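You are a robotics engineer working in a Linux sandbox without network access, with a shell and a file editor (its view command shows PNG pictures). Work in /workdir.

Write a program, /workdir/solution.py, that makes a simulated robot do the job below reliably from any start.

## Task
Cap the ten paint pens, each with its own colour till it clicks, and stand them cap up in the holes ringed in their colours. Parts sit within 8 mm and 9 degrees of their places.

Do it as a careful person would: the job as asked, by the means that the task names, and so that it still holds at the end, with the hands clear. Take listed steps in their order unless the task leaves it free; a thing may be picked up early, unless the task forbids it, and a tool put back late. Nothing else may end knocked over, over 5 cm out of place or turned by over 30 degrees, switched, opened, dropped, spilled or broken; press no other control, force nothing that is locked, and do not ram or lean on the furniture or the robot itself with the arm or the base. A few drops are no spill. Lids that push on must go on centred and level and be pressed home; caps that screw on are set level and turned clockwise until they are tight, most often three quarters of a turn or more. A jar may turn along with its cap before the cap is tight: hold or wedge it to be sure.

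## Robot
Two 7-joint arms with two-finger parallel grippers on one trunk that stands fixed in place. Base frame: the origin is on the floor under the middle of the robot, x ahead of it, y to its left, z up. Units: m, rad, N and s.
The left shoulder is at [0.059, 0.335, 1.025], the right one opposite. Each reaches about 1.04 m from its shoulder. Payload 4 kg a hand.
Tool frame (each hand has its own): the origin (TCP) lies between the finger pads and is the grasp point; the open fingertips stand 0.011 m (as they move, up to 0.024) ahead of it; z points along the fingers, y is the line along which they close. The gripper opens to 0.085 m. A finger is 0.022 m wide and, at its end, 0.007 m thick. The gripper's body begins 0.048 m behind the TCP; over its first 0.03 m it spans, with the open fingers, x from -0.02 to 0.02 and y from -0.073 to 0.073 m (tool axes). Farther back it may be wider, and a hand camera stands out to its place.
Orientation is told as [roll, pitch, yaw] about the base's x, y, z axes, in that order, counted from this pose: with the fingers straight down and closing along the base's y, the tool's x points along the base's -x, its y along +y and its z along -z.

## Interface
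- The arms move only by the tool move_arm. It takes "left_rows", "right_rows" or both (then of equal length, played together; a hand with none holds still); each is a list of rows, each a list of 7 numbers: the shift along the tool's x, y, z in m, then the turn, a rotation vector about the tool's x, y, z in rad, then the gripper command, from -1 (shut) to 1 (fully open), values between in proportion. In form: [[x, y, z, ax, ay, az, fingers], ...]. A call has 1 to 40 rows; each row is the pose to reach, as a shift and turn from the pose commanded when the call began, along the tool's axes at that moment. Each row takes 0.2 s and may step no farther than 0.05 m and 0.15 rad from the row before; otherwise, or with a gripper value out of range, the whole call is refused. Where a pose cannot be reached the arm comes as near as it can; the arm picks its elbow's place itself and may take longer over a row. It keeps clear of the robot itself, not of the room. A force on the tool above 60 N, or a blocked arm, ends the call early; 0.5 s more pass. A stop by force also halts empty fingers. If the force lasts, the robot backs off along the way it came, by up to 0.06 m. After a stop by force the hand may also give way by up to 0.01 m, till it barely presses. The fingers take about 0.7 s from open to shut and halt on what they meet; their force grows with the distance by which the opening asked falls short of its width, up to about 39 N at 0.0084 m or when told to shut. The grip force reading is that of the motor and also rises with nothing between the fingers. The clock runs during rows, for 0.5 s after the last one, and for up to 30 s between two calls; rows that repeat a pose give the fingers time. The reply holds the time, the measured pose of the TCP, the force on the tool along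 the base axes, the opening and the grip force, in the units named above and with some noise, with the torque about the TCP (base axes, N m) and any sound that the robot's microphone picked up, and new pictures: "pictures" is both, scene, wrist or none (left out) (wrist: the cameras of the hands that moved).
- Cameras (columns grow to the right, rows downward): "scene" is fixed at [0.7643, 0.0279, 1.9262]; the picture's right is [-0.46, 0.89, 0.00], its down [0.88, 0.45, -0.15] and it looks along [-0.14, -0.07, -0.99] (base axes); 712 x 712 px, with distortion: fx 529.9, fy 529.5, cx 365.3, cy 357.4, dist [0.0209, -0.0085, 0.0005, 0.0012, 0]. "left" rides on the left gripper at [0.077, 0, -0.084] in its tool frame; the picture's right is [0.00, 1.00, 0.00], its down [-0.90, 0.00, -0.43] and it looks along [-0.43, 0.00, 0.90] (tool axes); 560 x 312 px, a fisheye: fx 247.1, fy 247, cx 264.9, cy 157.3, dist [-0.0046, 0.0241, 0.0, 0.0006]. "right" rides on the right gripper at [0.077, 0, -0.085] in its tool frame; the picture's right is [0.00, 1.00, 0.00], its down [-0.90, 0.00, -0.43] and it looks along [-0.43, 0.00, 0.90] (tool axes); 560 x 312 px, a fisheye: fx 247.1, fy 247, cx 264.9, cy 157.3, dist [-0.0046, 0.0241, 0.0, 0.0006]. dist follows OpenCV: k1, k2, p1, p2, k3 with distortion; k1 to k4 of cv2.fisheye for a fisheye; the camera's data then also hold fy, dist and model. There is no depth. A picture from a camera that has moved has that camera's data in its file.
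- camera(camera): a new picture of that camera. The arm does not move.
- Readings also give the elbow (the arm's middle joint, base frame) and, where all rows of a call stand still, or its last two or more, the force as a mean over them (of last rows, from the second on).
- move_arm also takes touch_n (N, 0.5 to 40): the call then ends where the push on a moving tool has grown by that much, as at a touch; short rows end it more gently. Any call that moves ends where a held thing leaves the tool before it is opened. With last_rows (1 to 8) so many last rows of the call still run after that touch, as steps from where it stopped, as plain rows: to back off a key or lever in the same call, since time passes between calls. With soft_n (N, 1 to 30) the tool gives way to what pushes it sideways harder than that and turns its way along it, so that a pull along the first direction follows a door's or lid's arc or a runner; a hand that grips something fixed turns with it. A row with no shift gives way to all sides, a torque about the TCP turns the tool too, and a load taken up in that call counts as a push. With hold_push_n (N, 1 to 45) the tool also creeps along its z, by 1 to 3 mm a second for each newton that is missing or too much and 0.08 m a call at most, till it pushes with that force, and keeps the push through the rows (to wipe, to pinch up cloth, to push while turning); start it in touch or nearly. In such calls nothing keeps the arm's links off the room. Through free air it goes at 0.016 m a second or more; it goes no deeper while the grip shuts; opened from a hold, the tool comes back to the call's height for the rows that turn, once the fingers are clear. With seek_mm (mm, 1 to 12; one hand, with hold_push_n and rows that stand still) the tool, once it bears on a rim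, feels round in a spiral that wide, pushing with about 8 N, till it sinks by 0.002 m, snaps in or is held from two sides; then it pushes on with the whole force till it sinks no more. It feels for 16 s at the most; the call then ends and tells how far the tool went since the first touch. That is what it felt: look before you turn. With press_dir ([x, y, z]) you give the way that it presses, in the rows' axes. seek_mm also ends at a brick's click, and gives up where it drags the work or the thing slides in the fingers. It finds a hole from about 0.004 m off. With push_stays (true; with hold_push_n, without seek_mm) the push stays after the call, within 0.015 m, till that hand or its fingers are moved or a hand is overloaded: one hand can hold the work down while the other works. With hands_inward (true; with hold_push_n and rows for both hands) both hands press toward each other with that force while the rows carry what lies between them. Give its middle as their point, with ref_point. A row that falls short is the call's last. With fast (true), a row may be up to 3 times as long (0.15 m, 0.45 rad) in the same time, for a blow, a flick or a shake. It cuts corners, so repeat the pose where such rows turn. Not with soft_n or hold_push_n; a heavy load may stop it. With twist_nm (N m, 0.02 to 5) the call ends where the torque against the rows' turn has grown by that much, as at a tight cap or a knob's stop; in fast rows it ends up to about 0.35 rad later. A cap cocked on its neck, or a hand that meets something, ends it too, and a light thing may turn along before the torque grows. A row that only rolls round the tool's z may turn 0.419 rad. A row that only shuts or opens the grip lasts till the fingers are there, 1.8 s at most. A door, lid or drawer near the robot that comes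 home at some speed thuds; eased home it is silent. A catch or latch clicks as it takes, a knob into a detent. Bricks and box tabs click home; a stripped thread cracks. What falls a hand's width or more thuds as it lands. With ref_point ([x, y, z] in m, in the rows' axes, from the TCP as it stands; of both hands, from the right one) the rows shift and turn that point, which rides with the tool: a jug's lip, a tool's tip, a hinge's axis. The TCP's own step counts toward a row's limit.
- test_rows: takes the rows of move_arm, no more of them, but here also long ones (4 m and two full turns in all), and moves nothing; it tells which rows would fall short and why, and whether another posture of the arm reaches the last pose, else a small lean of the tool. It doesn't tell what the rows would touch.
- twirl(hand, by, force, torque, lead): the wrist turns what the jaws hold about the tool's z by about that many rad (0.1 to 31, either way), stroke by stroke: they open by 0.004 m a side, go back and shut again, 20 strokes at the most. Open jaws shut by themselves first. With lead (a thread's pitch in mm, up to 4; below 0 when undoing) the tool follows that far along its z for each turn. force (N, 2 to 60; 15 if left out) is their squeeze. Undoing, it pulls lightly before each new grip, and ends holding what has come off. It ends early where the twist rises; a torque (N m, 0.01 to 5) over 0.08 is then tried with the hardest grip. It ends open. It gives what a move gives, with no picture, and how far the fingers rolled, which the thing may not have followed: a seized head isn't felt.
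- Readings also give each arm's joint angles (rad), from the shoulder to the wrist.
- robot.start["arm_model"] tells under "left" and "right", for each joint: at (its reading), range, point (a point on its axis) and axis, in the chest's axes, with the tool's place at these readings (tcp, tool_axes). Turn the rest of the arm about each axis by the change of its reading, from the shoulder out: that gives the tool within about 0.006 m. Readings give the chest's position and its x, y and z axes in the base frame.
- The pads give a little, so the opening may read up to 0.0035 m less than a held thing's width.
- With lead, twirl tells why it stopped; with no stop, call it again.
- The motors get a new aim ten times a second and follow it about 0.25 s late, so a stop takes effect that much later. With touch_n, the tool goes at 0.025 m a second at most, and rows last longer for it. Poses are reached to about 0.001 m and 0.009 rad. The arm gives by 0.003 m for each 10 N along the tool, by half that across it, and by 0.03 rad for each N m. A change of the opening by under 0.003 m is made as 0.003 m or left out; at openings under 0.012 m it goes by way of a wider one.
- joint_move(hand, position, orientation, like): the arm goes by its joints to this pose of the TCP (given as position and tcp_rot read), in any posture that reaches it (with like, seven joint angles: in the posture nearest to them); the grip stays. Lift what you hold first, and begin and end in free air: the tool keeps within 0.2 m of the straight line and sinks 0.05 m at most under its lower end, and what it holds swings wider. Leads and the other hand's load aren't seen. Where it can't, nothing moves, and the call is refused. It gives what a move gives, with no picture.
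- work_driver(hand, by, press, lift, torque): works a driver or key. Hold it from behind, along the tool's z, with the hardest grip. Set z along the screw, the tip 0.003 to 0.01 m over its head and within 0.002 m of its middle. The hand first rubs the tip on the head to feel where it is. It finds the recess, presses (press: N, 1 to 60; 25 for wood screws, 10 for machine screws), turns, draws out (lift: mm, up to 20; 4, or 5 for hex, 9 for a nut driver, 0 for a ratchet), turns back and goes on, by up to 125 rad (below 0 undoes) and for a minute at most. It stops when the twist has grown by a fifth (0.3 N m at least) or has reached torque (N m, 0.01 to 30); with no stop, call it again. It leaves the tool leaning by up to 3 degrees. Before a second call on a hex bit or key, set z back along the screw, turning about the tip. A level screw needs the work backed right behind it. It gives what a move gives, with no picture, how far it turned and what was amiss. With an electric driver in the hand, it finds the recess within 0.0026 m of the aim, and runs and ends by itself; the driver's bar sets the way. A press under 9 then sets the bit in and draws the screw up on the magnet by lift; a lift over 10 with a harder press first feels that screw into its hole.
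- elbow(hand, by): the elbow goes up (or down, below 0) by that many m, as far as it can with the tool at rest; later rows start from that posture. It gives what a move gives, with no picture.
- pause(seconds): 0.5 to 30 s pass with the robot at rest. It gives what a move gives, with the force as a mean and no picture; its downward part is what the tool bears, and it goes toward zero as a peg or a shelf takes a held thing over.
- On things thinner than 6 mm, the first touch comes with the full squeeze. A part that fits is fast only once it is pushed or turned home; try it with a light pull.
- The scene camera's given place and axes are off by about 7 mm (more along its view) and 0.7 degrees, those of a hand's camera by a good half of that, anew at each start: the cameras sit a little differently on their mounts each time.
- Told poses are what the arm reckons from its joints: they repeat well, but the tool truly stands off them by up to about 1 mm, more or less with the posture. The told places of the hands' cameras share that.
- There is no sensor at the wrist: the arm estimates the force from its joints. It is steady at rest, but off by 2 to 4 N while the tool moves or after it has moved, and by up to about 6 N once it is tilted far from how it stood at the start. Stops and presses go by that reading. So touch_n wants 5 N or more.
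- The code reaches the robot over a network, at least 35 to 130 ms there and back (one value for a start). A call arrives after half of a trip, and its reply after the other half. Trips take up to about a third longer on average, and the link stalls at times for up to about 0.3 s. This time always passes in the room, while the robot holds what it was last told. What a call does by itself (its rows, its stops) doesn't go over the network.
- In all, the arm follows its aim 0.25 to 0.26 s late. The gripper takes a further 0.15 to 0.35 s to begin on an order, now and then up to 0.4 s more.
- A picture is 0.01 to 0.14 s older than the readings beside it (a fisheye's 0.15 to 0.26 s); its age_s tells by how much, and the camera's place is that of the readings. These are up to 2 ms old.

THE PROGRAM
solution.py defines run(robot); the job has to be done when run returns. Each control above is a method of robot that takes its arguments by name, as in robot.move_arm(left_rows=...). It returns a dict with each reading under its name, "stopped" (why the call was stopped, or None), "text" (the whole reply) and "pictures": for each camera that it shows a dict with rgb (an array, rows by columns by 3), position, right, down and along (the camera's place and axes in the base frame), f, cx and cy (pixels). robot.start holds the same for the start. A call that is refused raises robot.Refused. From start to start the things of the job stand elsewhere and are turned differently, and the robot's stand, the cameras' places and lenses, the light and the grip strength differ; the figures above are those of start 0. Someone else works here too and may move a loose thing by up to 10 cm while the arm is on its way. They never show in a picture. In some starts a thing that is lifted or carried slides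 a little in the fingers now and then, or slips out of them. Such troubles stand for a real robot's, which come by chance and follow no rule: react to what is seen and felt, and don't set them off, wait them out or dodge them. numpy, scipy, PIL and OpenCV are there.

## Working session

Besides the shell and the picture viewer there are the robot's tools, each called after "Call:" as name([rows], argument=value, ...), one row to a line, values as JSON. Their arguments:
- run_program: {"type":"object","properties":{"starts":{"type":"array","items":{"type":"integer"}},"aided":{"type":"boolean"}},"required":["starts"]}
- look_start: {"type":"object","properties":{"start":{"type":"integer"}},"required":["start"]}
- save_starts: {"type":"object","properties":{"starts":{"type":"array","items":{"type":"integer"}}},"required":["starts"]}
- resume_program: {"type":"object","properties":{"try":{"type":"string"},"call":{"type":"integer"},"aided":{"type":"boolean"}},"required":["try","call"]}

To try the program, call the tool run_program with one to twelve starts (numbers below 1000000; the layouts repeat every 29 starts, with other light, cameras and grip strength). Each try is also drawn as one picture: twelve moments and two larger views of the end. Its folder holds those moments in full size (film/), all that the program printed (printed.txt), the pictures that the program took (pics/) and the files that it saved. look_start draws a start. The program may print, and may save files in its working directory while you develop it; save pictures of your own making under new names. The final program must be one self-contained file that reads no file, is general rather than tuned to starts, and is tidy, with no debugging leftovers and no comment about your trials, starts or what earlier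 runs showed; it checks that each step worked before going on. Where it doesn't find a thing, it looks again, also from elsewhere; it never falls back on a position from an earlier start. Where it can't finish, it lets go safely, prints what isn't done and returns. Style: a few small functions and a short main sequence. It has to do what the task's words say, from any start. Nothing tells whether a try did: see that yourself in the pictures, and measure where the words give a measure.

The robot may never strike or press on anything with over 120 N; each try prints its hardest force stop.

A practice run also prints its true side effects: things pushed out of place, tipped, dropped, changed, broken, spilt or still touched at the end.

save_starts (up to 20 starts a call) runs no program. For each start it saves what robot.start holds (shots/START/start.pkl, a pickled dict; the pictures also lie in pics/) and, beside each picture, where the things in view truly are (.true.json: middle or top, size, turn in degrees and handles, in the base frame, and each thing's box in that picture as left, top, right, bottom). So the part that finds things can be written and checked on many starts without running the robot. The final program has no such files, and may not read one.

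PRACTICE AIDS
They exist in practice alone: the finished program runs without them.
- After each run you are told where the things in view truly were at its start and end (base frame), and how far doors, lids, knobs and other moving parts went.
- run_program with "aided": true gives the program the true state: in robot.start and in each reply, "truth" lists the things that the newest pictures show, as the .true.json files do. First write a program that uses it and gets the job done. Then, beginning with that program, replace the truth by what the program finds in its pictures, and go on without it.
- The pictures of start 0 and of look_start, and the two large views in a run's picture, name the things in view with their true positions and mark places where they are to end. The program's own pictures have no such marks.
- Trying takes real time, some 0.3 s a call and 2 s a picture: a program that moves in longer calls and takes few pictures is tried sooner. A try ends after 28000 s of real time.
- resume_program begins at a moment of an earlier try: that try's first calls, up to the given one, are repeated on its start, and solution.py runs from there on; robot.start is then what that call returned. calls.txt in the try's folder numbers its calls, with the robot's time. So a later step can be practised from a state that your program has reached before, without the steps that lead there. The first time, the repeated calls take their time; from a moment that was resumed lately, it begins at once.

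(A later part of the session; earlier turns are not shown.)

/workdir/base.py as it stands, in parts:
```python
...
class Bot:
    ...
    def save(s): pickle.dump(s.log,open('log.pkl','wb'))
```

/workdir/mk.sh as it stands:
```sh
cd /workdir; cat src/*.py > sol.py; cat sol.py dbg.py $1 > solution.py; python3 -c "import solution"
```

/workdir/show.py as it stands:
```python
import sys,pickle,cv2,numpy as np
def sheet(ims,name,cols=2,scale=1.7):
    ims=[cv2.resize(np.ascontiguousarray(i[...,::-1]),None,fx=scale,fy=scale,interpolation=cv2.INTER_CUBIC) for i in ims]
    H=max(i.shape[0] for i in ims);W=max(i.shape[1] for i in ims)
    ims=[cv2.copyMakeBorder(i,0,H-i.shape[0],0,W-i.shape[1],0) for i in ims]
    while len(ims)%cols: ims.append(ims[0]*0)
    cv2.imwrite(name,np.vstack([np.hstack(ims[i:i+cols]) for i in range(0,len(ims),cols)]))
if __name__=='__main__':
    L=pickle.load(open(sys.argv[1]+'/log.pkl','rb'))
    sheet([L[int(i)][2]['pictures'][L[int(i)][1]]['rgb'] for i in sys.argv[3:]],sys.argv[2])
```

View /workdir/v/end0.png

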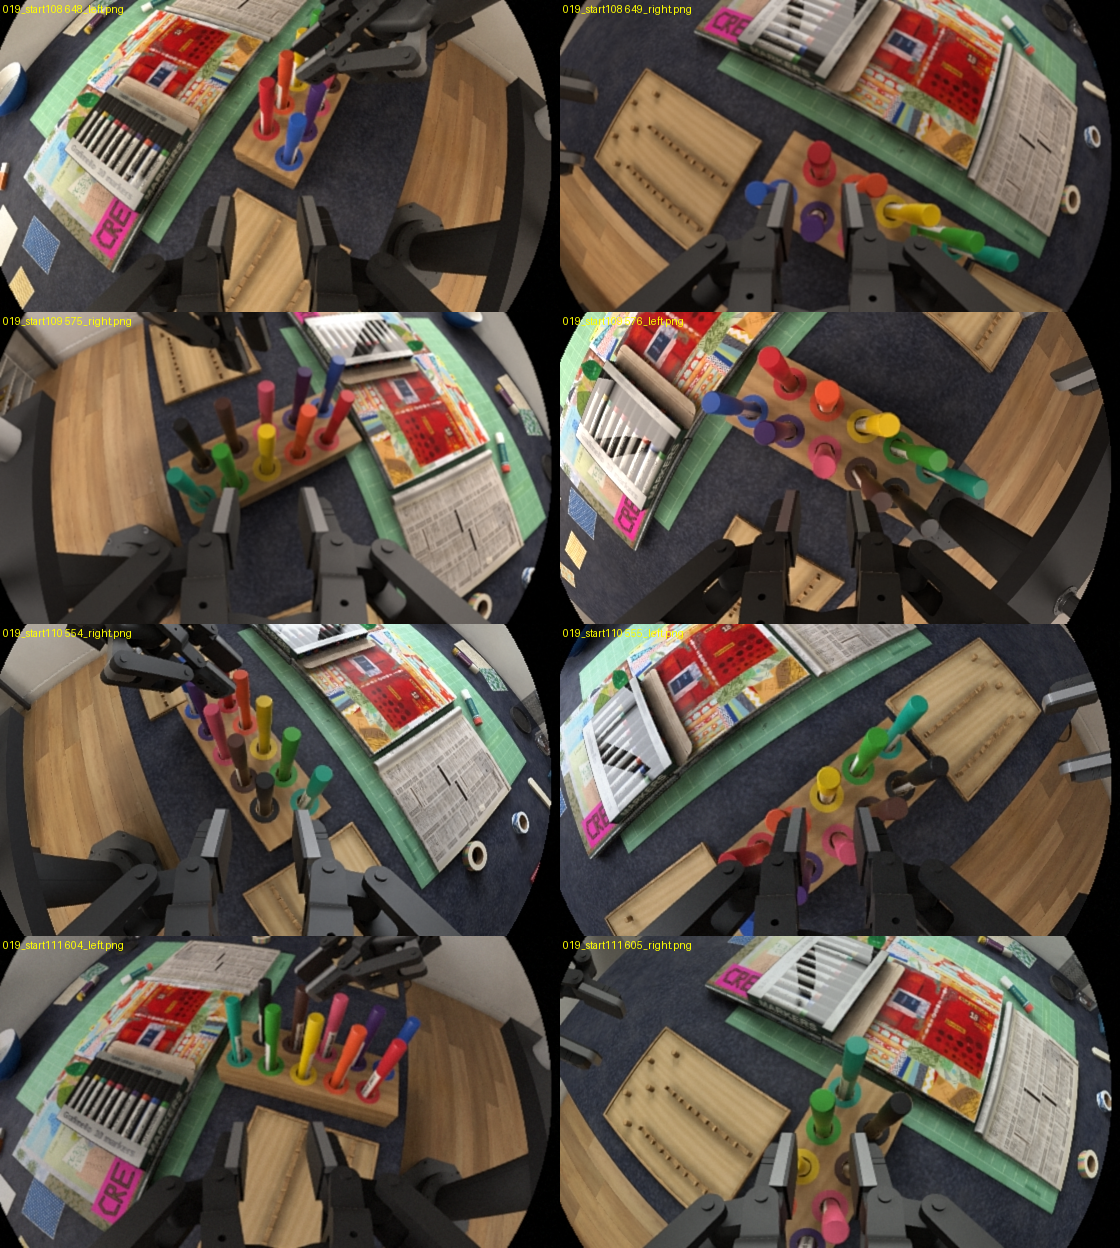

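View /workdir/v/end1.png

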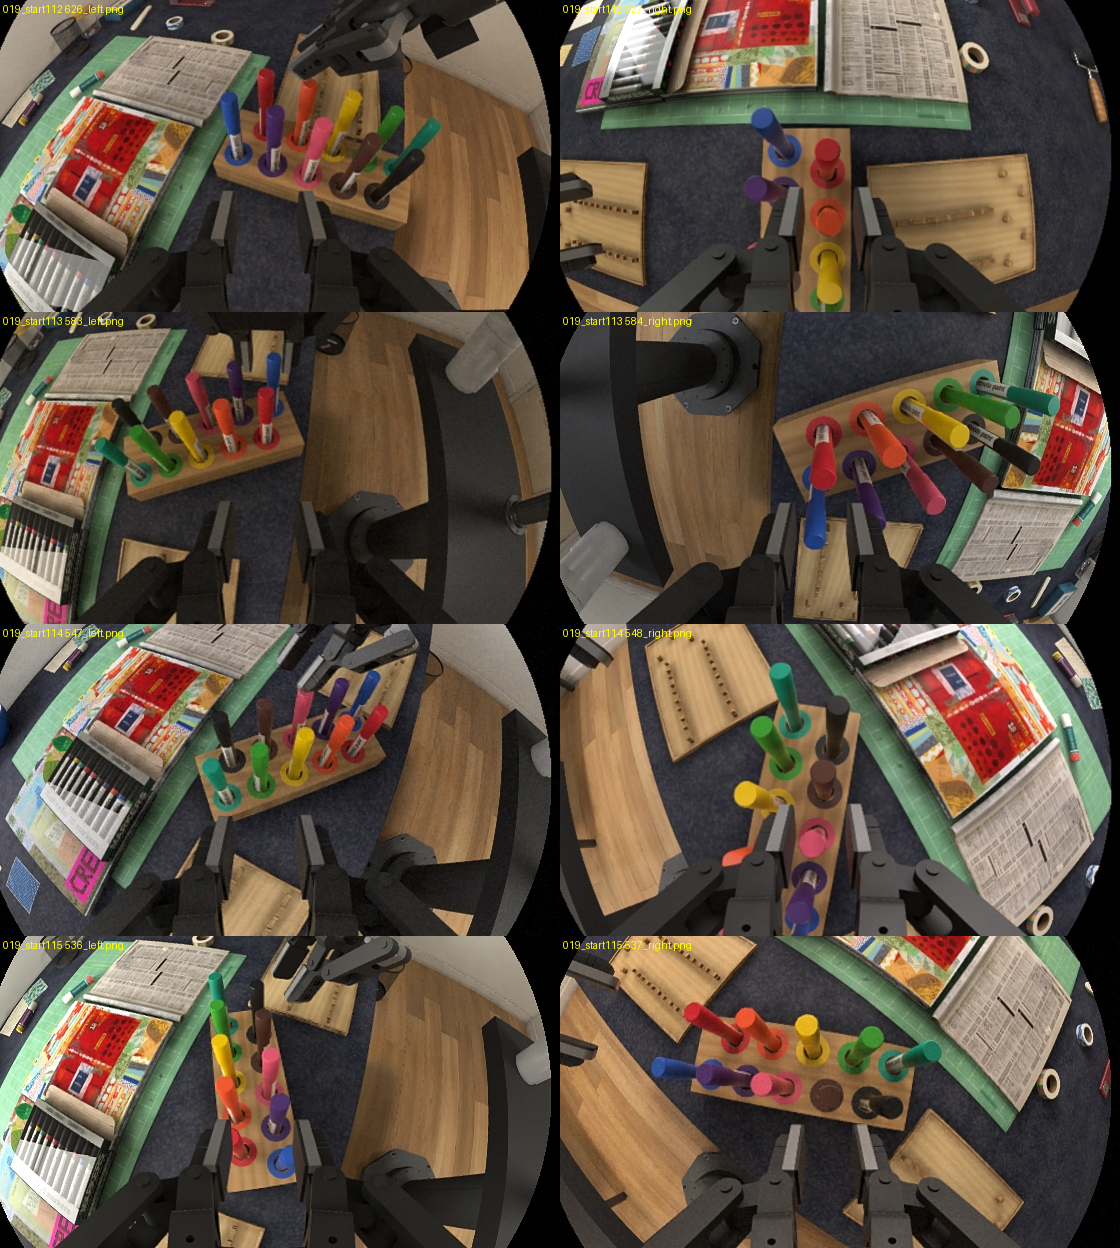

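```bash
cd /workdir && cat > cp.py <<'E'
import sys,glob
from PIL import Image, ImageDraw
r=glob.glob('runs/%s'%sys.argv[1])[0]
cams=[int(l.split()[0]) for l in open(r+'/calls.txt') if l.split()[3]=='camera']
fs=[f for f in sorted(glob.glob(r+'/pics/*.png')) if '000_' not in f]
assert len(cams)==len(fs),(len(cams),len(fs))
want=[int(a) for a in sys.argv[2:]]
W,H=560,312
n=(len(want)+1)//2
im=Image.new('RGB',(W*2,H*n))
for i,c in enumerate(want):
    f=fs[cams.index(c)]
    p=Image.open(f).convert('RGB'); ImageDraw.Draw(p).text((3,3),'C%d %s'%(c,f.split('/')[-1]),fill='yellow'); im.paste(p,(i%2*W,i//2*H))
im.save('v/a.png')
E
python3 cp.py 019_start111 50 55 58 59 65 66 77 78 89 90; cp v/a.png v/b.png; python3 cp.py 019_start112 249 250 261 262 362 363 374 375
```

```text
(no output)
```

View /workdir/v/b.png

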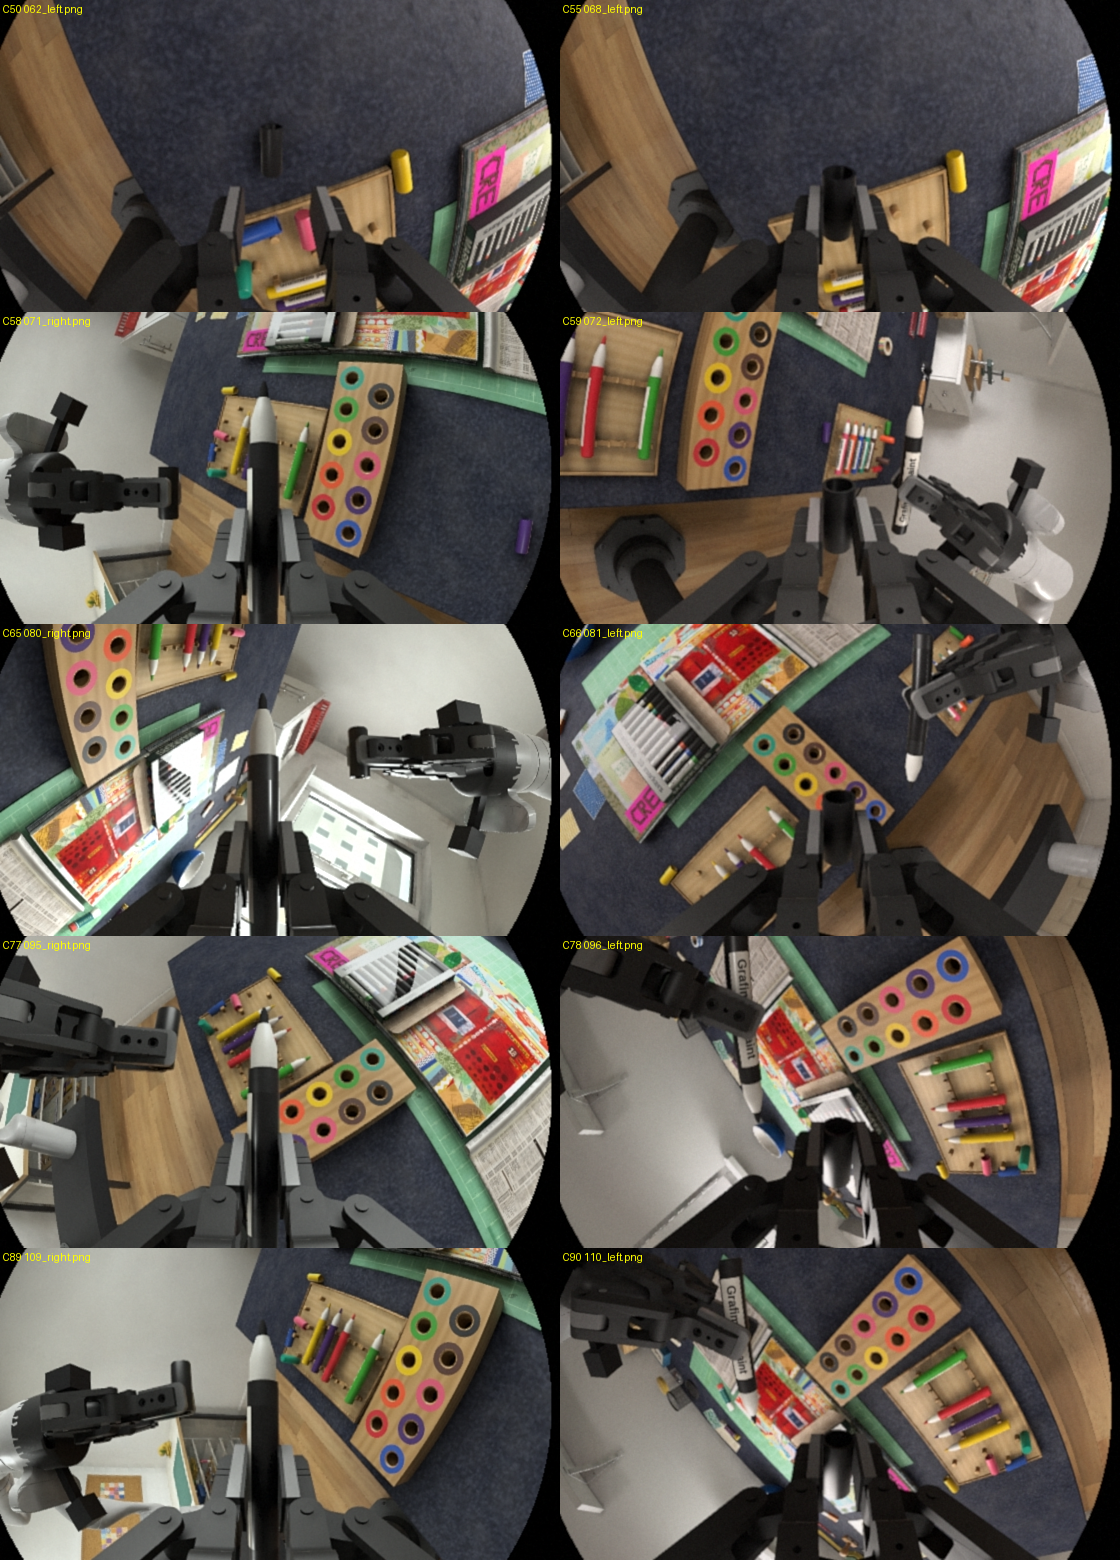

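View /workdir/v/a.png

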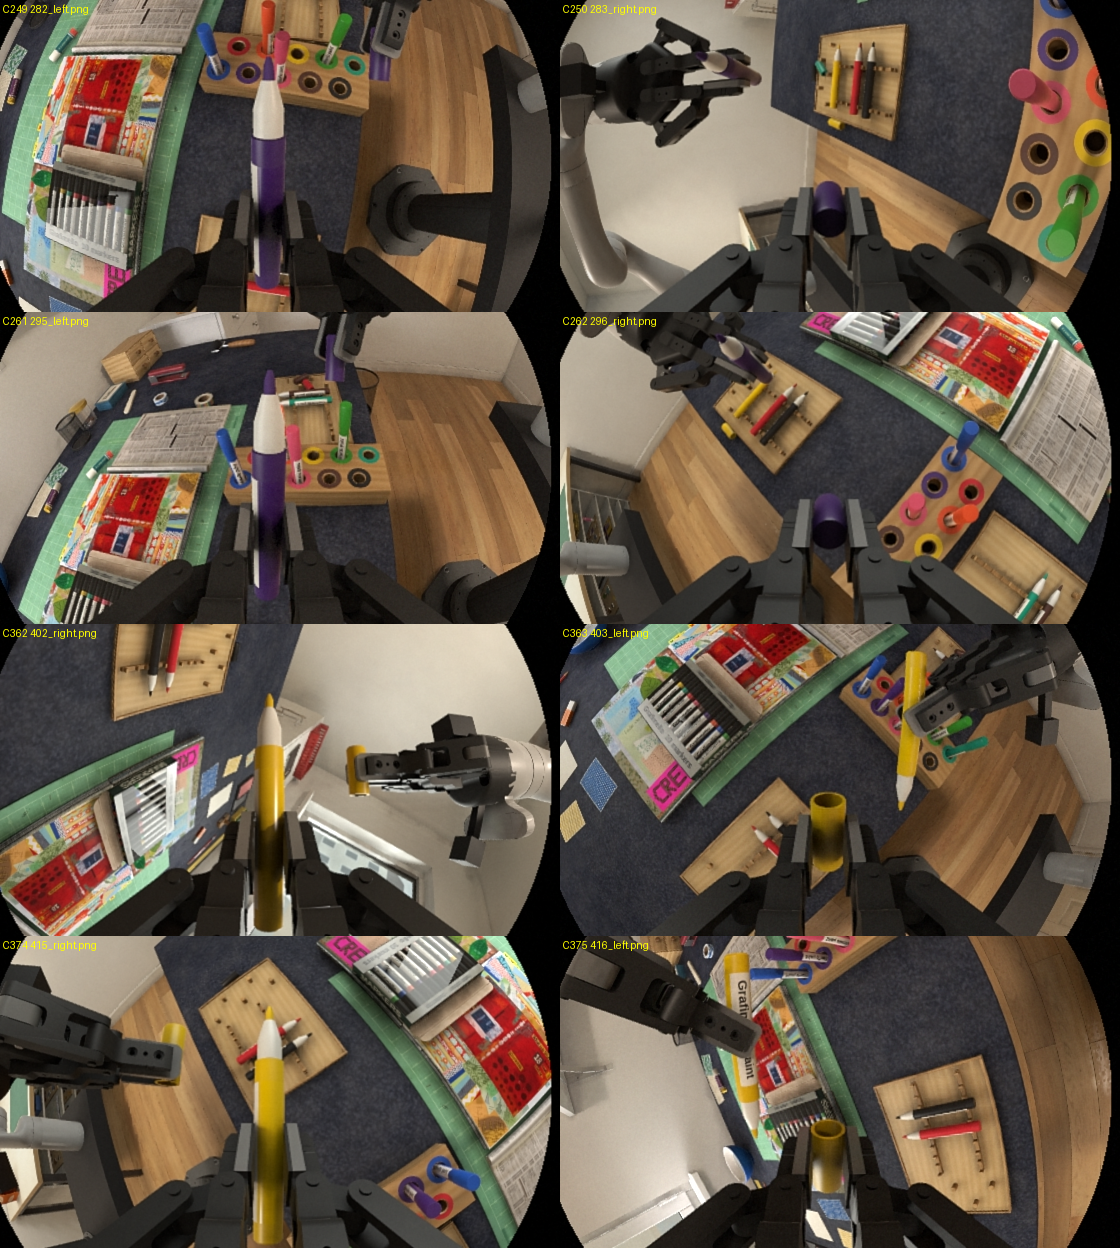

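```bash
cd /workdir && cp solution.py final_v6.py && bash mk.sh && cat presses.py lg.sh ctx.sh
```

```text
import re,sys,glob
import numpy as np
for run in sys.argv[1:]:
  for f in sorted(glob.glob(f'runs/{run}*/log.txt')):
    L=open(f).read().split('\n'); col=''
    for i,l in enumerate(L):
        if 'FINISH_PEN' in l: col=l.split()[-1]
        if 'PRESS_CAP' in l:
            j=i+1; seg=[]
            while j<len(L) and not re.search(r' p\d+ (?!UNWIND)[A-Z_]{4,}',L[j]): seg.append(L[j]); j+=1
            holds={('cap' if ' cap ' in x else 'pen'):re.sub(r' +',' ',re.sub(r'array|[()]','',x.split('->')[1])) for x in seg if ' hold ' in x}
            if not holds: continue
            ev=''.join('T' if 'touch_n' in x and 'stopped' in x else 't' if 'touch_n' in x else '' for x in seg)
            ev+=' snap' if any('snap' in x for x in seg) else ' NO'
            end=[x.split()[-1] for x in seg if 'pushed' in x]
            print(f[5:-8].replace('_start',':'),col[:4],ev,*end,'| cap',holds.get('cap','').replace('match ',''),'| pen',holds.get('pen','').replace('match ',''))
# usage: lg.sh run  -> condensed log after prepare
sed -n '/mounts/,$p' /workdir/runs/$1/log.txt | grep -v "   mv" | sed 's/array//; s/  */ /g' | cut -c1-170
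# usage: ctx.sh run pattern before [max]
grep -m${4:-9} -B$3 "SETBACK.*$2" /workdir/runs/$1/log.txt | sed 's/q\[[^]]*\]//g; s/stopped in row.*tool got/TOUCH/; s/array//; s/  */ /g' | cut -c1-190
```

Call:
run_program(starts=[111,112,106,104], aided=true)

```text
start 111: the program ran to its end; ended at 799 s after 519 calls; force stops 0; side effects: none; picture: runs/020_start111/film.png
truly, at the start (base frame, m): pen stand middle [0.756, 0.042, 0.783], turned 3.0 degrees; red paint pen middle [0.723, 0.205, 0.781], turned -90.0 degrees; orange paint pen middle [0.704, -0.296, 0.781], turned -88.0 degrees; yellow paint pen middle [0.723, 0.273, 0.781], turned -90.0 degrees; green paint pen middle [0.723, 0.137, 0.781], turned -90.0 degrees; teal paint pen middle [0.707, -0.364, 0.781], turned -88.0 degrees; blue paint pen middle [0.706, -0.33, 0.781], turned -88.0 degrees; purple paint pen middle [0.723, 0.239, 0.781], turned -90.0 degrees; pink paint pen middle [0.703, -0.262, 0.781], turned -88.0 degrees; brown paint pen middle [0.709, -0.398, 0.781], turned -88.0 degrees; black paint pen middle [0.723, 0.171, 0.781], turned -90.0 degrees; red pen cap middle [0.652, -0.476, 0.774], turned -174.0 degrees; orange pen cap middle [0.746, -0.472, 0.786], turned -88.0 degrees; yellow pen cap middle [0.827, 0.367, 0.768], turned -176.0 degrees; green pen cap middle [0.779, -0.483, 0.774], turned -78.0 degrees; teal pen cap middle [0.648, 0.316, 0.786], turned 162.0 degrees
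truly, at the end (base frame, m): pen stand middle [0.756, 0.042, 0.783], turned 3.0 degrees; red paint pen middle [0.675, 0.062, 0.834], turned -144.0 degrees; orange paint pen middle [0.72, 0.063, 0.835], turned 9.0 degrees; yellow paint pen middle [0.765, 0.065, 0.836], turned -15.0 degrees; green paint pen middle [0.811, 0.067, 0.836], turned -164.0 degrees; teal paint pen middle [0.858, 0.069, 0.837], turned -24.0 degrees; blue paint pen middle [0.654, 0.014, 0.834], turned -24.0 degrees; purple paint pen middle [0.699, 0.018, 0.835], turned -137.0 degrees; pink paint pen middle [0.746, 0.018, 0.835], turned -59.0 degrees; brown paint pen middle [0.792, 0.02, 0.836], turned -37.0 degrees; black paint pen middle [0.838, 0.024, 0.837], turned -62.0 degrees; red pen cap middle [0.674, 0.062, 0.885], turned -44.0 degrees; orange pen cap middle [0.72, 0.063, 0.886], turned -36.0 degrees; yellow pen cap middle [0.765, 0.065, 0.886], turned 86.0 degrees; green pen cap middle [0.81, 0.067, 0.887], turned -62.0 degrees; teal pen cap middle [0.858, 0.069, 0.887], turned 126.0 degrees
Setback: the black cap did not click; it stopped 31 mm short
All ten pens are capped and stand in their holes.

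start 112: the program ran to its end; ended at 825 s after 529 calls; force stops 0; side effects: none; picture: runs/020_start112/film.png
truly, at the start (base frame, m): pen stand middle [0.726, -0.175, 0.781], turned -179.0 degrees; red paint pen middle [0.723, 0.155, 0.781], turned -90.0 degrees; orange paint pen middle [0.731, -0.308, 0.781], turned -85.0 degrees; yellow paint pen middle [0.723, 0.223, 0.781], turned -90.0 degrees; green paint pen middle [0.723, 0.087, 0.781], turned -90.0 degrees; teal paint pen middle [0.737, -0.375, 0.781], turned -85.0 degrees; blue paint pen middle [0.734, -0.342, 0.781], turned -85.0 degrees; purple paint pen middle [0.723, 0.189, 0.781], turned -90.0 degrees; pink paint pen middle [0.728, -0.274, 0.781], turned -85.0 degrees; brown paint pen middle [0.74, -0.409, 0.781], turned -85.0 degrees; black paint pen middle [0.723, 0.121, 0.781], turned -90.0 degrees; red pen cap middle [0.725, -0.449, 0.774], turned -159.0 degrees; orange pen cap middle [0.813, -0.534, 0.768], turned 91.0 degrees; yellow pen cap middle [0.626, 0.225, 0.768], turned -1.0 degrees; green pen cap middle [0.618, -0.479, 0.768], turned -39.0 degrees; teal pen cap middle [0.738, 0.297, 0.774], turned 144.0 degrees
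truly, at the end (base frame, m): pen stand middle [0.726, -0.175, 0.781], turned -179.0 degrees; red paint pen middle [0.807, -0.197, 0.834], turned -175.0 degrees; orange paint pen middle [0.761, -0.198, 0.834], turned -36.0 degrees; yellow paint pen middle [0.715, -0.199, 0.834], turned -95.0 degrees; green paint pen middle [0.669, -0.199, 0.834], turned -138.0 degrees; teal paint pen middle [0.624, -0.2, 0.834], turned -28.0 degrees; blue paint pen middle [0.83, -0.151, 0.834], turned -27.0 degrees; purple paint pen middle [0.782, -0.152, 0.834], turned 167.0 degrees; pink paint pen middle [0.738, -0.153, 0.834], turned -60.0 degrees; brown paint pen middle [0.69, -0.153, 0.834], turned -51.0 degrees; black paint pen middle [0.645, -0.153, 0.834], turned -15.0 degrees; red pen cap middle [0.807, -0.197, 0.885], turned -81.0 degrees; orange pen cap middle [0.761, -0.198, 0.885], turned 136.0 degrees; yellow pen cap middle [0.715, -0.199, 0.885], turned 178.0 degrees; green pen cap middle [0.669, -0.199, 0.885], turned -48.0 degrees; teal pen cap middle [0.624, -0.2, 0.885], turned 67.0 degrees
All ten pens are capped and stand in their holes.

start 106: the program ran to its end; ended at 765 s after 499 calls; force stops 0; side effects: none; picture: runs/020_start106/film.png
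truly, at the start (base frame, m): pen stand middle [0.717, 0.0, 0.781], turned -78.0 degrees; red paint pen middle [0.656, 0.272, 0.781], turned -88.0 degrees; orange paint pen middle [0.693, -0.221, 0.781], turned -90.0 degrees; yellow paint pen middle [0.654, 0.339, 0.781], turned -88.0 degrees; green paint pen middle [0.659, 0.204, 0.781], turned -88.0 degrees; teal paint pen middle [0.693, -0.289, 0.781], turned -90.0 degrees; blue paint pen middle [0.693, -0.255, 0.781], turned -90.0 degrees; purple paint pen middle [0.655, 0.305, 0.781], turned -88.0 degrees; pink paint pen middle [0.693, -0.187, 0.781], turned -90.0 degrees; brown paint pen middle [0.693, -0.323, 0.781], turned -90.0 degrees; black paint pen middle [0.658, 0.238, 0.781], turned -88.0 degrees; red pen cap middle [0.577, -0.353, 0.768], turned 37.0 degrees; orange pen cap middle [0.772, -0.352, 0.786], turned -80.0 degrees; yellow pen cap middle [0.72, 0.419, 0.774], turned -38.0 degrees; green pen cap middle [0.696, -0.407, 0.774], turned -107.0 degrees; teal pen cap middle [0.577, 0.405, 0.774], turned 8.0 degrees
truly, at the end (base frame, m): pen stand middle [0.717, 0.0, 0.781], turned -78.0 degrees; red paint pen middle [0.723, 0.083, 0.834], turned -171.0 degrees; orange paint pen middle [0.733, 0.038, 0.834], turned -133.0 degrees; yellow paint pen middle [0.742, -0.007, 0.834], turned -111.0 degrees; green paint pen middle [0.752, -0.052, 0.834], turned -137.0 degrees; teal paint pen middle [0.762, -0.096, 0.834], turned -7.0 degrees; blue paint pen middle [0.672, 0.095, 0.834], turned -7.0 degrees; purple paint pen middle [0.682, 0.05, 0.834], turned -150.0 degrees; pink paint pen middle [0.692, 0.006, 0.834], turned -9.0 degrees; brown paint pen middle [0.703, -0.04, 0.834], turned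 -37.0 degrees; black paint pen middle [0.711, -0.084, 0.834], turned -27.0 degrees; red pen cap middle [0.723, 0.083, 0.885], turned 95.0 degrees; orange pen cap middle [0.733, 0.038, 0.885], turned 172.0 degrees; yellow pen cap middle [0.742, -0.007, 0.885], turned -65.0 degrees; green pen cap middle [0.752, -0.052, 0.885], turned -32.0 degrees; teal pen cap middle [0.762, -0.096, 0.885], turned 97.0 degrees
All ten pens are capped and stand in their holes.

start 104: the program ran to its end; ended at 829 s after 550 calls; force stops 0; side effects: none; picture: runs/020_start104/film.png
truly, at the start (base frame, m): pen stand middle [0.726, 0.051, 0.781], turned 176.0 degrees; red paint pen middle [0.739, 0.289, 0.781], turned -98.0 degrees; orange paint pen middle [0.704, -0.215, 0.781], turned -89.0 degrees; yellow paint pen middle [0.749, 0.356, 0.781], turned -98.0 degrees; green paint pen middle [0.729, 0.221, 0.781], turned -98.0 degrees; teal paint pen middle [0.705, -0.283, 0.781], turned -89.0 degrees; blue paint pen middle [0.705, -0.249, 0.781], turned -89.0 degrees; purple paint pen middle [0.744, 0.322, 0.781], turned -98.0 degrees; pink paint pen middle [0.703, -0.181, 0.781], turned -89.0 degrees; brown paint pen middle [0.706, -0.317, 0.781], turned -89.0 degrees; black paint pen middle [0.734, 0.255, 0.781], turned -98.0 degrees; red pen cap middle [0.696, -0.436, 0.768], turned -91.0 degrees; orange pen cap middle [0.734, -0.357, 0.774], turned 7.0 degrees; yellow pen cap middle [0.616, 0.286, 0.768], turned -18.0 degrees; green pen cap middle [0.686, -0.352, 0.774], turned 166.0 degrees; teal pen cap middle [0.78, 0.401, 0.774], turned -19.0 degrees
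truly, at the end (base frame, m): pen stand middle [0.726, 0.051, 0.781], turned 176.0 degrees; red paint pen middle [0.804, 0.021, 0.834], turned 169.0 degrees; orange paint pen middle [0.76, 0.024, 0.834], turned -164.0 degrees; yellow paint pen middle [0.714, 0.028, 0.834], turned -136.0 degrees; green paint pen middle [0.668, 0.031, 0.834], turned -125.0 degrees; teal paint pen middle [0.621, 0.034, 0.834], turned -6.0 degrees; blue paint pen middle [0.832, 0.067, 0.834], turned -10.0 degrees; purple paint pen middle [0.784, 0.069, 0.834], turned -146.0 degrees; pink paint pen middle [0.74, 0.073, 0.834], turned -23.0 degrees; brown paint pen middle [0.693, 0.075, 0.834], turned -33.0 degrees; black paint pen middle [0.647, 0.08, 0.834], turned -112.0 degrees; red pen cap middle [0.804, 0.021, 0.885], turned 92.0 degrees; orange pen cap middle [0.76, 0.024, 0.885], turned 91.0 degrees; yellow pen cap middle [0.714, 0.028, 0.885], turned -76.0 degrees; green pen cap middle [0.668, 0.031, 0.885], turned -1.0 degrees; teal pen cap middle [0.621, 0.034, 0.885], turned -97.0 degrees
Setback: the red cap did not click; it stopped 27 mm short
Setback: the purple cap did not click; it stopped 28 mm short
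All ten pens are capped and stand in their holes.
```

```bash
cd /workdir && python3 presses.py 020; bash ctx.sh 020_start104 "did not click" 14
```

```text
020:104 pink T snap -2.9 | cap  [ -0.3 20.6 -177.8] 0.79 true None | pen  [11.4 16.6 -0.8] 0.72 true [11.7, 16.4, -0.1], 120, 120
020:104 yell T snap -4.0 | cap  [ -0.2 20.8 179.5] 0.95 true [-0.6, 19. , 0.3], 105, 104 | pen  [-4.1 15. 0.7] 0.40 true [-3.7, 15.1, -0.2], 104, 105
020:104 brow T snap -4.7 | cap  [-0.9 18.8 2.7] 0.84 true None | pen  [-3.6 15.4 -0.4] 0.53 true [-2.2, 14.4, 0.1], 60, 61
020:104 blac T snap -3.6 | cap  [ -5.2 18. -171.9] 0.74 true None | pen  [-4.7 14.7 -0.2] 0.38 true [-3.9, 15.6, -0.4], 105, 105
020:104 red T NO 27.1 | cap  [ -0.6 19.1 178.3] 0.96 true [-0.4, 18.3, -0.3], 60, 120 | pen  [11.4 18.7 -3.3] 0.58 true [12.7, 17.9, -0.5], 120, 120
020:104 red T snap -4.3 | cap  [-1. 19.2 0.1] 0.94 true [-0.4, 18.1, 0. ], 60, 59 | pen  [12.1 17.8 -3.1] 0.75 true [12.2, 18.1, 0.3], 60, 60
020:104 purp T NO 28.4 | cap  [ -0.2 18.2 178.6] 0.93 true None | pen  [11.2 17.6 -4.9] 0.47 true [12.8, 17.2, 0.3], 120, 120
020:104 purp T snap -3.9 | cap  [-0.5 18.8 -0.2] 0.93 true None | pen  [12.2 17.4 -5. ] 0.75 true [12.7, 16.7, 0.8], 75, 75
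020:104 teal T snap -2.2 | cap  [ -5.8 21.8 179.8] 0.88 true [-6.4, 20.1, 0.2], 105, 105 | pen  [10.7 15.7 0.5] 0.76 true [11.9, 14.9, 0.8], 105, 105
020:104 gree T snap -2.3 | cap  [ -0.3 18. 178.5] 0.84 true [-0.3, 17.9, 0.5], 120, 121 | pen  [11. 17.8 -4. ] 0.57 true [12.4, 17.2, 0. ], 120, 120
020:104 oran T snap -5.0 | cap  [-14.3 20.1 0.4] 0.98 true [-15.4, 20.4, 0.2], 90, 90 | pen  [ 10.5 24.6 -31.8] 0.62 true [ 9.4, 23.2, 0.6], 90, 91
020:104 blue T snap -4.7 | cap  [ -5.7 21.9 -10.4] 0.99 true None | pen  [11.3 15.8 -1.8] 0.62 true [12. , 15.6, 0.2], 75, 75
020:106 gree T snap -8.1 | cap  [ 0.6 21.4 177. ] 0.88 true [ 0.3, 20. , -0.3], 120, 120 | pen  [11.8 16.8 0.7] 0.48 true [13.1, 15.6, -0.3], 120, 120
020:106 pink T snap -3.3 | cap  [-0.9 19.4 -0.5] 0.82 true None | pen  [11.7 14.9 0.3] 0.65 true [12.6, 15.1, -0.2], 60, 60
020:106 oran T snap -8.0 | cap  [-2.9 23.9 75.3] 0.74 true [-4.1, 24.6, -0.3], 75, 78 | pen  [ 11.2 23.8 -31. ] 0.61 true [10.4, 24.1, -0.2], 75, 75
020:106 purp T snap -3.3 | cap  [ -0.1 20.3 -178.1] 0.91 true None | pen  [10.8 16.9 -0.8] 0.44 true [12.2, 16.2, 0.7], 105, 105
020:106 blue T snap -9.9 | cap  [-0.4 25.9 85.8] 0.63 true None | pen  [11.4 14.8 0.6] 0.67 true [12.4, 15.5, 0.5], 60, 60
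020:106 blac T snap -2.9 | cap  [-0.5 20.3 0.6] 0.84 true None | pen  [ 8.8 20.8 -28.4] 0.49 true [ 9.6, 22.3, -0.1], 90, 90
020:106 red T snap -4.4 | cap  [ 1.7 18. -0.3] 0.95 true [ 1.8, 17.7, -0.3], 76, 74 | pen  [11.7 17.3 -1.7] 0.58 true [12.1, 16.6, 0. ], 75, 75
020:106 brow T snap -5.9 | cap  [ 1.6 17.5 -0.3] 0.82 true None | pen  [-5.4 14.5 -0.1] 0.57 true [-4.9, 13.8, -0.7], 60, 60
020:106 yell T snap -4.3 | cap  [ 2.9 20.6 -2.6] 0.84 true [ 1.9, 19.5, -0.3], 75, 75 | pen  [-3.1 17.4 4.9] 0.54 true [-3.7, 15.5, -0.4], 74, 72
020:106 teal T snap -3.9 | cap  [ 0.9 21.9 -1. ] 0.95 true [ 0.3, 21.7, -0.7], 60, 61 | pen  [12.1 15.3 -0.2] 0.69 true [12.5, 15.8, -0.4], 60, 60
020:111 blac T NO 30.6 | cap  [-1.4 19.9 -0.6] 0.83 true None | pen  [ 9.8 21.7 -30.7] 0.48 true [11.4, 21.7, 0.1], 90, 90
020:111 blac T snap -8.4 | cap  [ -1.4 19. 179.5] 0.67 true None | pen  [ 10.3 22.1 -30.6] 0.62 true [11. , 21.7, 0.9], 135, 135
020:111 teal T snap -9.3 | cap  [ 0.1 25.7 87. ] 0.63 true [-0.6, 24.2, 0. ], 60, 60 | pen  [11.3 16.6 -0.2] 0.66 true [13.5, 16.9, 0.1], 60, 59
020:111 brow T snap -5.9 | cap  [-1.4 24.1 88. ] 0.61 true None | pen  [-4. 15.5 0.3] 0.46 true [-2.5, 14.5, 0.1], 60, 60
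020:111 purp T snap -6.9 | cap  [ -0.3 19.4 174.9] 0.90 true None | pen  [11.1 17. -0.4] 0.46 true [12.2, 15.9, 0.3], 120, 120
020:111 oran T snap -6.2 | cap  [-1.5 23.6 80.6] 0.80 true [-1.6, 23.5, -0.7], 45, 45 | pen  [-3.8 15. -0.5] 0.53 true [-2.1, 13.9, -0.5], 45, 45
020:111 red T snap -3.0 | cap  [ -0.1 21.4 -178.2] 0.90 true [ 0.8, 20.9, -0.5], 120, 122 | pen  [12.2 17.1 -3.3] 0.57 true [13.2, 16.6, 0.6], 120, 120
020:111 pink T snap -4.4 | cap  [ 5.6 20. 2.9] 0.92 true None | pen  [11.3 17. -0.3] 0.66 true [13.1, 16.4, -0.2], 60, 60
020:111 blue TT snap -7.2 | cap  [ 9. 22.3 -174.3] 0.79 true None | pen  [12. 15.9 -0.3] 0.72 true [13.1, 14.7, 0.5], 105, 105
020:111 yell T snap -1.6 | cap  [-0.4 20.5 0.7] 0.98 true [-0.2, 18.7, 0.1], 105, 104 | pen  [ 8.9 26.6 -41.2] 0.58 true [10.2, 27.5, 0.1], 105, 105
020:111 gree T snap -7.5 | cap  [ 1.9 21.4 177.4] 0.90 true [ 2.6, 20.5, 0.4], 120, 120 | pen  [12.5 16.8 -4. ] 0.49 true [12.5, 15.6, 0.3], 120, 120
020:112 pink T snap -6.6 | cap  [ -10.4 19.3 -180. ] 0.69 true None | pen  [13.4 15.5 -2.6] 0.71 true [13.2, 15.1, 0.1], 120, 120
020:112 oran T snap -6.2 | cap  [ -9.3 17.8 -18.5] 0.97 true [-8.3, 17.5, 0. ], 90, 90 | pen  [-3.3 15.9 0.2] 0.58 true [-2.6, 15. , 0.5], 89, 89
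020:112 blue T snap -8.1 | cap  [ 0.6 20.4 175.8] 0.87 true None | pen  [11.2 16.5 -2.8] 0.73 true [11.2, 15.8, -0.2], 120, 120
020:112 gree T snap -6.3 | cap  [ -0.2 18.5 -179.4] 0.97 true [ 0.4, 18.5, 0.1], 120, 121 | pen  [11.3 16.5 -6.9] 0.57 true [11. , 17.2, -0.3], 120, 120
020:112 purp TTT snap -14.5 | cap  [-1.4 16.8 85. ] 0.43 true None | pen  [13.5 19.2 -5.1] 0.52 true [14.2, 18. , -0.4], 45, 44
020:112 teal T snap -5.9 | cap  [ 8.5 19.6 2.1] 0.97 true [ 8.9, 19.3, 0.8], 60, 58 | pen  [11.6 16.8 -3.8] 0.70 true [13.1, 16.2, 0.3], 60, 60
020:112 yell T snap -7.6 | cap  [ 1.1 18. 179.6] 0.77 true [ 1. , 17.2, -0.5], 121, 121 | pen  [ 9.8 24.7 -36.3] 0.80 true [ 9.6, 24.7, 0.2], 120, 120
020:112 blac T snap -6.1 | cap  [ -0.3 18.7 179.4] 0.68 true None | pen  [ 10.7 21. -24.3] 0.68 true [10.2, 21.1, -0.1], 120, 120
020:112 brow T snap -6.8 | cap  [-0.1 19.3 0. ] 0.86 true None | pen  [-3.6 14.8 0.3] 0.53 true [-2.9, 14.7, 0.1], 60, 60
020:112 red T snap -4.8 | cap  [ 11.7 19.4 179.8] 0.84 true [13.1, 18.6, 0.5], 120, 120 | pen  [12.4 16.5 -4.2] 0.54 true [11.7, 17. , -0.8], 120, 120
 764 402.2 c255 p65 mv 4 r* p[ 716.2 -474.3 808.8] w26.5 F[-1. 0.3 -0.1] 
 766 403.6 c256 p65 mv 1 {'touch_n': 8} l p[752.8 420.2 900. ] w14.7 F[ 0.6 -2.6 0.4] r* p[ 716.1 -474.3 786.9] w26.5 F[0.7 1.6 0.3] 
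 768 404.9 c257 p65 mv 1 r* p[ 716.1 -474.2 786.7] w16.3 F[0.6 1.7 0.4] 
 770 406.3 c258 p65 mv 4 r* p[ 712.3 -473.6 867.2] w16.3 F[0. 0.3 0.9] 
 771 406.3 c259 p66 mouth [ 0.3 18.3 178.4]
 771 406.3 c259 p66 PRESS_CAP left right
 780 411.9 c261 p66 mv 24 l* p[ 739.9 22.3 1046.9] w14.7 F[-0.5 0.1 1.4] r* p[ 745.6 -92.6 1027.7] w16.3 F[-1.6 0.8 -0.8] 
 784 411.9 c263 p68 hold left pen [12.2 17.2 -3.5] -> [11.4 18.7 -3.3] match 0.58 true (([12.7, 17.9, -0.5]), 120, 120)
 784 411.9 c263 p68 hold right cap [ 0.3 18.3 178.4] -> [ -0.6 19.1 178.3] match 0.96 true (([-0.4, 18.3, -0.3]), 60, 120)
 784 411.9 c263 p68 meet cost 2.0 roll 120 [ 51. 19.7 178.4] pen [ 744.4 10.8 1028.7 -140. -30.1]
 787 414.7 c264 p68 mv 5 r* p[678. -53.1 995.9] w16.3 F[ 1.2 0.4 -1.1] 
 790 416.5 c265 p68 mv 2 {'touch_n': 9} TOUCH l p[ 744. 27.5 1050.9] w14.7 F[-0.1 -0.4 1.8] r* p[ 690.9 -43.6 1004.8] w16.3 F[-0.1 0.4 0.1] 
 790 416.5 c265 p68 pushed 0.02709261230485658 end 27.1
 791 417.2 c266 p68 mv 1 r* p[667.4 -61. 988.4] w16.3 F[-0.2 0.5 0.6] 
 791 417.2 c266 p68 SETBACK the red cap did not click; it stopped 27 mm short
--
 911 494.3 c320 p79 mv 4 r* p[ 714.2 -475. 808.9] w26.5 F[-0.4 1. 0.9] 
 912 495.7 c321 p79 mv 1 {'touch_n': 8} l p[753.3 419.9 899.2] w14.7 F[ 1.3 -2.8 2.6] r* p[ 715.4 -475.2 786.6] w26.5 F[-0.8 0.2 0.2] 
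 914 496.9 c322 p79 mv 1 r* p[ 715.5 -475.2 786.9] w16.8 F[-0.7 0.4 0.3] 
 915 498.2 c323 p79 mv 4 r* p[ 712.1 -474.8 867.5] w16.8 F[-0.2 1.6 2.2] 
 917 498.2 c324 p80 mouth [ 0.2 18.4 178.3]
 917 498.2 c324 p80 PRESS_CAP left right
 925 504.4 c326 p80 mv 27 l* p[ 752.3 13.7 1044.2] w14.7 F[-2.4 2. -0.2] r* p[ 687.6 -112.6 1047.2] w16.8 F[-0.5 1.2 -0.4] 
 929 504.4 c328 p82 hold left pen [11.5 16.4 -4.8] -> [11.2 17.6 -4.9] match 0.47 true (([12.8, 17.2, 0.3]), 120, 120)
 929 504.4 c328 p82 hold right cap [ 0.2 18.4 178.3] -> [ -0.2 18.2 178.6] match 0.93 true None
 929 504.4 c328 p82 meet cost 2.3 roll 90 [ 50.9 20. 178.3] pen [ 745.3 -0.6 1030.7 179.6 -29.9]
 933 507.8 c329 p82 mv 7 r* p[653.5 -8.6 996.7] w16.8 F[-0.8 0.2 0. ] 
 935 509.6 c330 p82 mv 2 {'touch_n': 9} TOUCH l p[ 757. 16.6 1047.7] w14.7 F[-0.9 2.4 -1.6] r* p[ 668.8 -7.7 1004.5] w16.8 F[-0.5 1.9 -0.3] 
 935 509.6 c330 p82 pushed 0.028395456967979148 end 28.4
 936 510.5 c331 p82 mv 1 r* p[640.8 -10.6 988.7] w16.8 F[-1.9 2.5 0.4] 
 936 510.5 c331 p82 SETBACK the purple cap did not click; it stopped 28 mm short
```

```bash
cd /workdir && ls runs | sed 's/_start.*//' | uniq -c | tr '\n' ' '; ls runs/*/pics.pkl | wc -l; ls *.py | tr '\n' ' '; cat rv.py; grep -l mouth *.py; tail -25 dbg.py
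```

```text
      1 003       1 004       1 005       1 006       1 007      10 008       3 009       4 010       8 011       1 012       8 013       8 014      10 015      12 016       8 017       8 018       8 019       4 020 62
base.py c1.py c2.py c3.py ch1.py ch2.py ch3.py ch4.py ch5.py ch6.py cp.py dbg.py drops.py e1.py e2.py e3.py e4.py e5.py e6.py e7.py e8.py edit.py endview.py ev_drop.py ev_find.py ev_hand.py ev_near.py exp.py exp2.py final_v6.py firstshort.py fuzz.py grips.py holds.py jumps.py kin.py mkcache.py mock.py model.py outl.py presses.py probe1.py probe2.py probe3.py probe4.py probe5.py rv.py show.py slides.py sol.py sol_ev.py solution.py t1.py t2.py t25.py t3.py t30.py t31.py t32.py t33.py t34.py t35.py t36.py t37.py t38.py t39.py t4.py t40.py t41.py t42.py t43.py t44.py t45.py t46.py t47.py t48.py t49.py t50.py t51.py t52.py t53.py t54.py t55.py t56.py t57.py t58.py tk.py tv1.py tv2.py tv3.py tv4.py util.py variants.py vis0.py widths.py """replay helpers for pics.pkl"""
import sys,pickle,cv2,numpy as np,types,glob
sys.path.insert(0,'/workdir')
import sol as S
from show import sheet
np.set_printoptions(suppress=True,precision=1,linewidth=200)
def load(run):
    d=f'/workdir/runs/{run}' if not run.startswith('/') else run
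    return pickle.load(open(d+'/pics.pkl','rb'))
def rgb(r): return cv2.imdecode(r['pic']['rgb'],1)
def hands(r,mounts=None):
    hs=[]
    for i,(n,h) in enumerate(zip(('left','right'),r['hands'])):
        o=S.Hand.__new__(S.Hand); o.__dict__.update(h); o.name=n; o.side=1-2*i; o.shoulder=np.array([.059,.335*o.side,1.025]); o.joints=[0]*7; o.shunned=[]; o.opening=0
        if mounts is not None: o.mount=mounts[i]
        if o.load: o.load=S.Thing(*o.load,o.pose@o.hold)
        hs.append(o)
    return hs
def view(r,mounts=None,mask=True):
    hs=hands(r,mounts); return S.View(dict(r['pic'],rgb=rgb(r)),hs[r['cam']=='right'],[p for h in hs for p in h.pieces()] if mask else [])
def things(r): return [S.Thing(*t) for t in r['things']]
def draw(v,ths,scale=2,crop=None,gamma=.7,col=(255,255,0),pieces=()):
    im=(255*(v.picture['rgb']/255.)**gamma).astype(np.uint8); im=cv2.resize(im,None,fx=scale,fy=scale,interpolation=cv2.INTER_CUBIC)
    for q in [S.apply(t.pose,p) for t in ths if t.pose is not None for _,p in t.parts()]+list(pieces):
        if S.apply(np.linalg.inv(v.pose),q)[:,2].min()>.005:
            e=v.pixels(S.outline(q,v.pose[:3,3],.002)[0])
            for u in (e+.5)*scale-.5:
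                if 0<=u[0]<im.shape[1]-1 and 0<=u[1]<im.shape[0]-1: im[int(round(u[1])),int(round(u[0]))]=col
    if crop is not None:
        c,w,h=crop; c=v.pixels(np.array([c]))[0] if len(c)==3 else c
        im=cv2.getRectSubPix(im,(w*scale,h*scale),(float(c[0]*scale),float(c[1]*scale)))
    return im
if __name__=='__main__':
    L=load(sys.argv[1]); ims=[]
    for i in sys.argv[2:]:
        r=L[int(i)-1]; ims.append(draw(view(r,mask=False),things(r)))
    sheet(ims,'v/a.png',2,.85)
ch2.py
dbg.py
final_v6.py
grips.py
probe5.py
sol.py
sol_ev.py
solution.py
t50.py
t51.py
t52.py
_pm = plan_meeting
def plan_meeting(*a):
    r = _pm(*a); _S['meet'] = r[0]; return r
_fit, _slide, _held = fit, slide, fit_held
def fit(*a, **k):
    r = _fit(*a, **k); _S['fit'] = r[1]; return r
def slide(*a, **k):
    r = _slide(*a, **k); _S['match'] = r[1]; return r
def fit_held(h, v):
    r = _held(h, v); _S[h.name] = r[1]; return r
_mv = Rig.move
def _move(s, goals, *a, **k):
    if len(goals) > 1:
        c = crowding(goals); n = len(next(iter(goals.values())))
        if c > 1 or n > 4: say('  ROUTE', n, 'crowding %.1f' % c)
    return _mv(s, goals, *a, **k)
Rig.move = _move
_wrap(Job, 'stand_pen', lambda s, r, b, h: say('  stood match %.2f' % _S['fit'], TR(s.table.pens[s.table.stood[-1]])))
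_STATES = {}
_wrap(Job, 'finish_pen', None, lambda s, c: _STATES.__setitem__(_S['calls'], pickle.dumps((c, s.table.edge, s.table.stood, [(t.kind, t.colour, t.pose) for t in [s.table.stand, *s.table.trays, *s.table.pens.values(), *s.table.caps.values()]], [{**h.__dict__, 'load': h.load and (h.load.kind, h.load.colour)} for h in s.rig.hands]))))
_run = run
def run(robot):
    try: (globals().get('probe') or _run)(robot)
    except Exception: say(traceback.format_exc()); print(traceback.format_exc()[-300:])
    finally: say('END'); pickle.dump(_PICS, open('pics.pkl', 'wb')); pickle.dump(_STATES, open('states.pkl', 'wb'))
```

```bash
cd /workdir && python3 rv.py 020_start104 65 66 79 80
```

```text
(no output)
```

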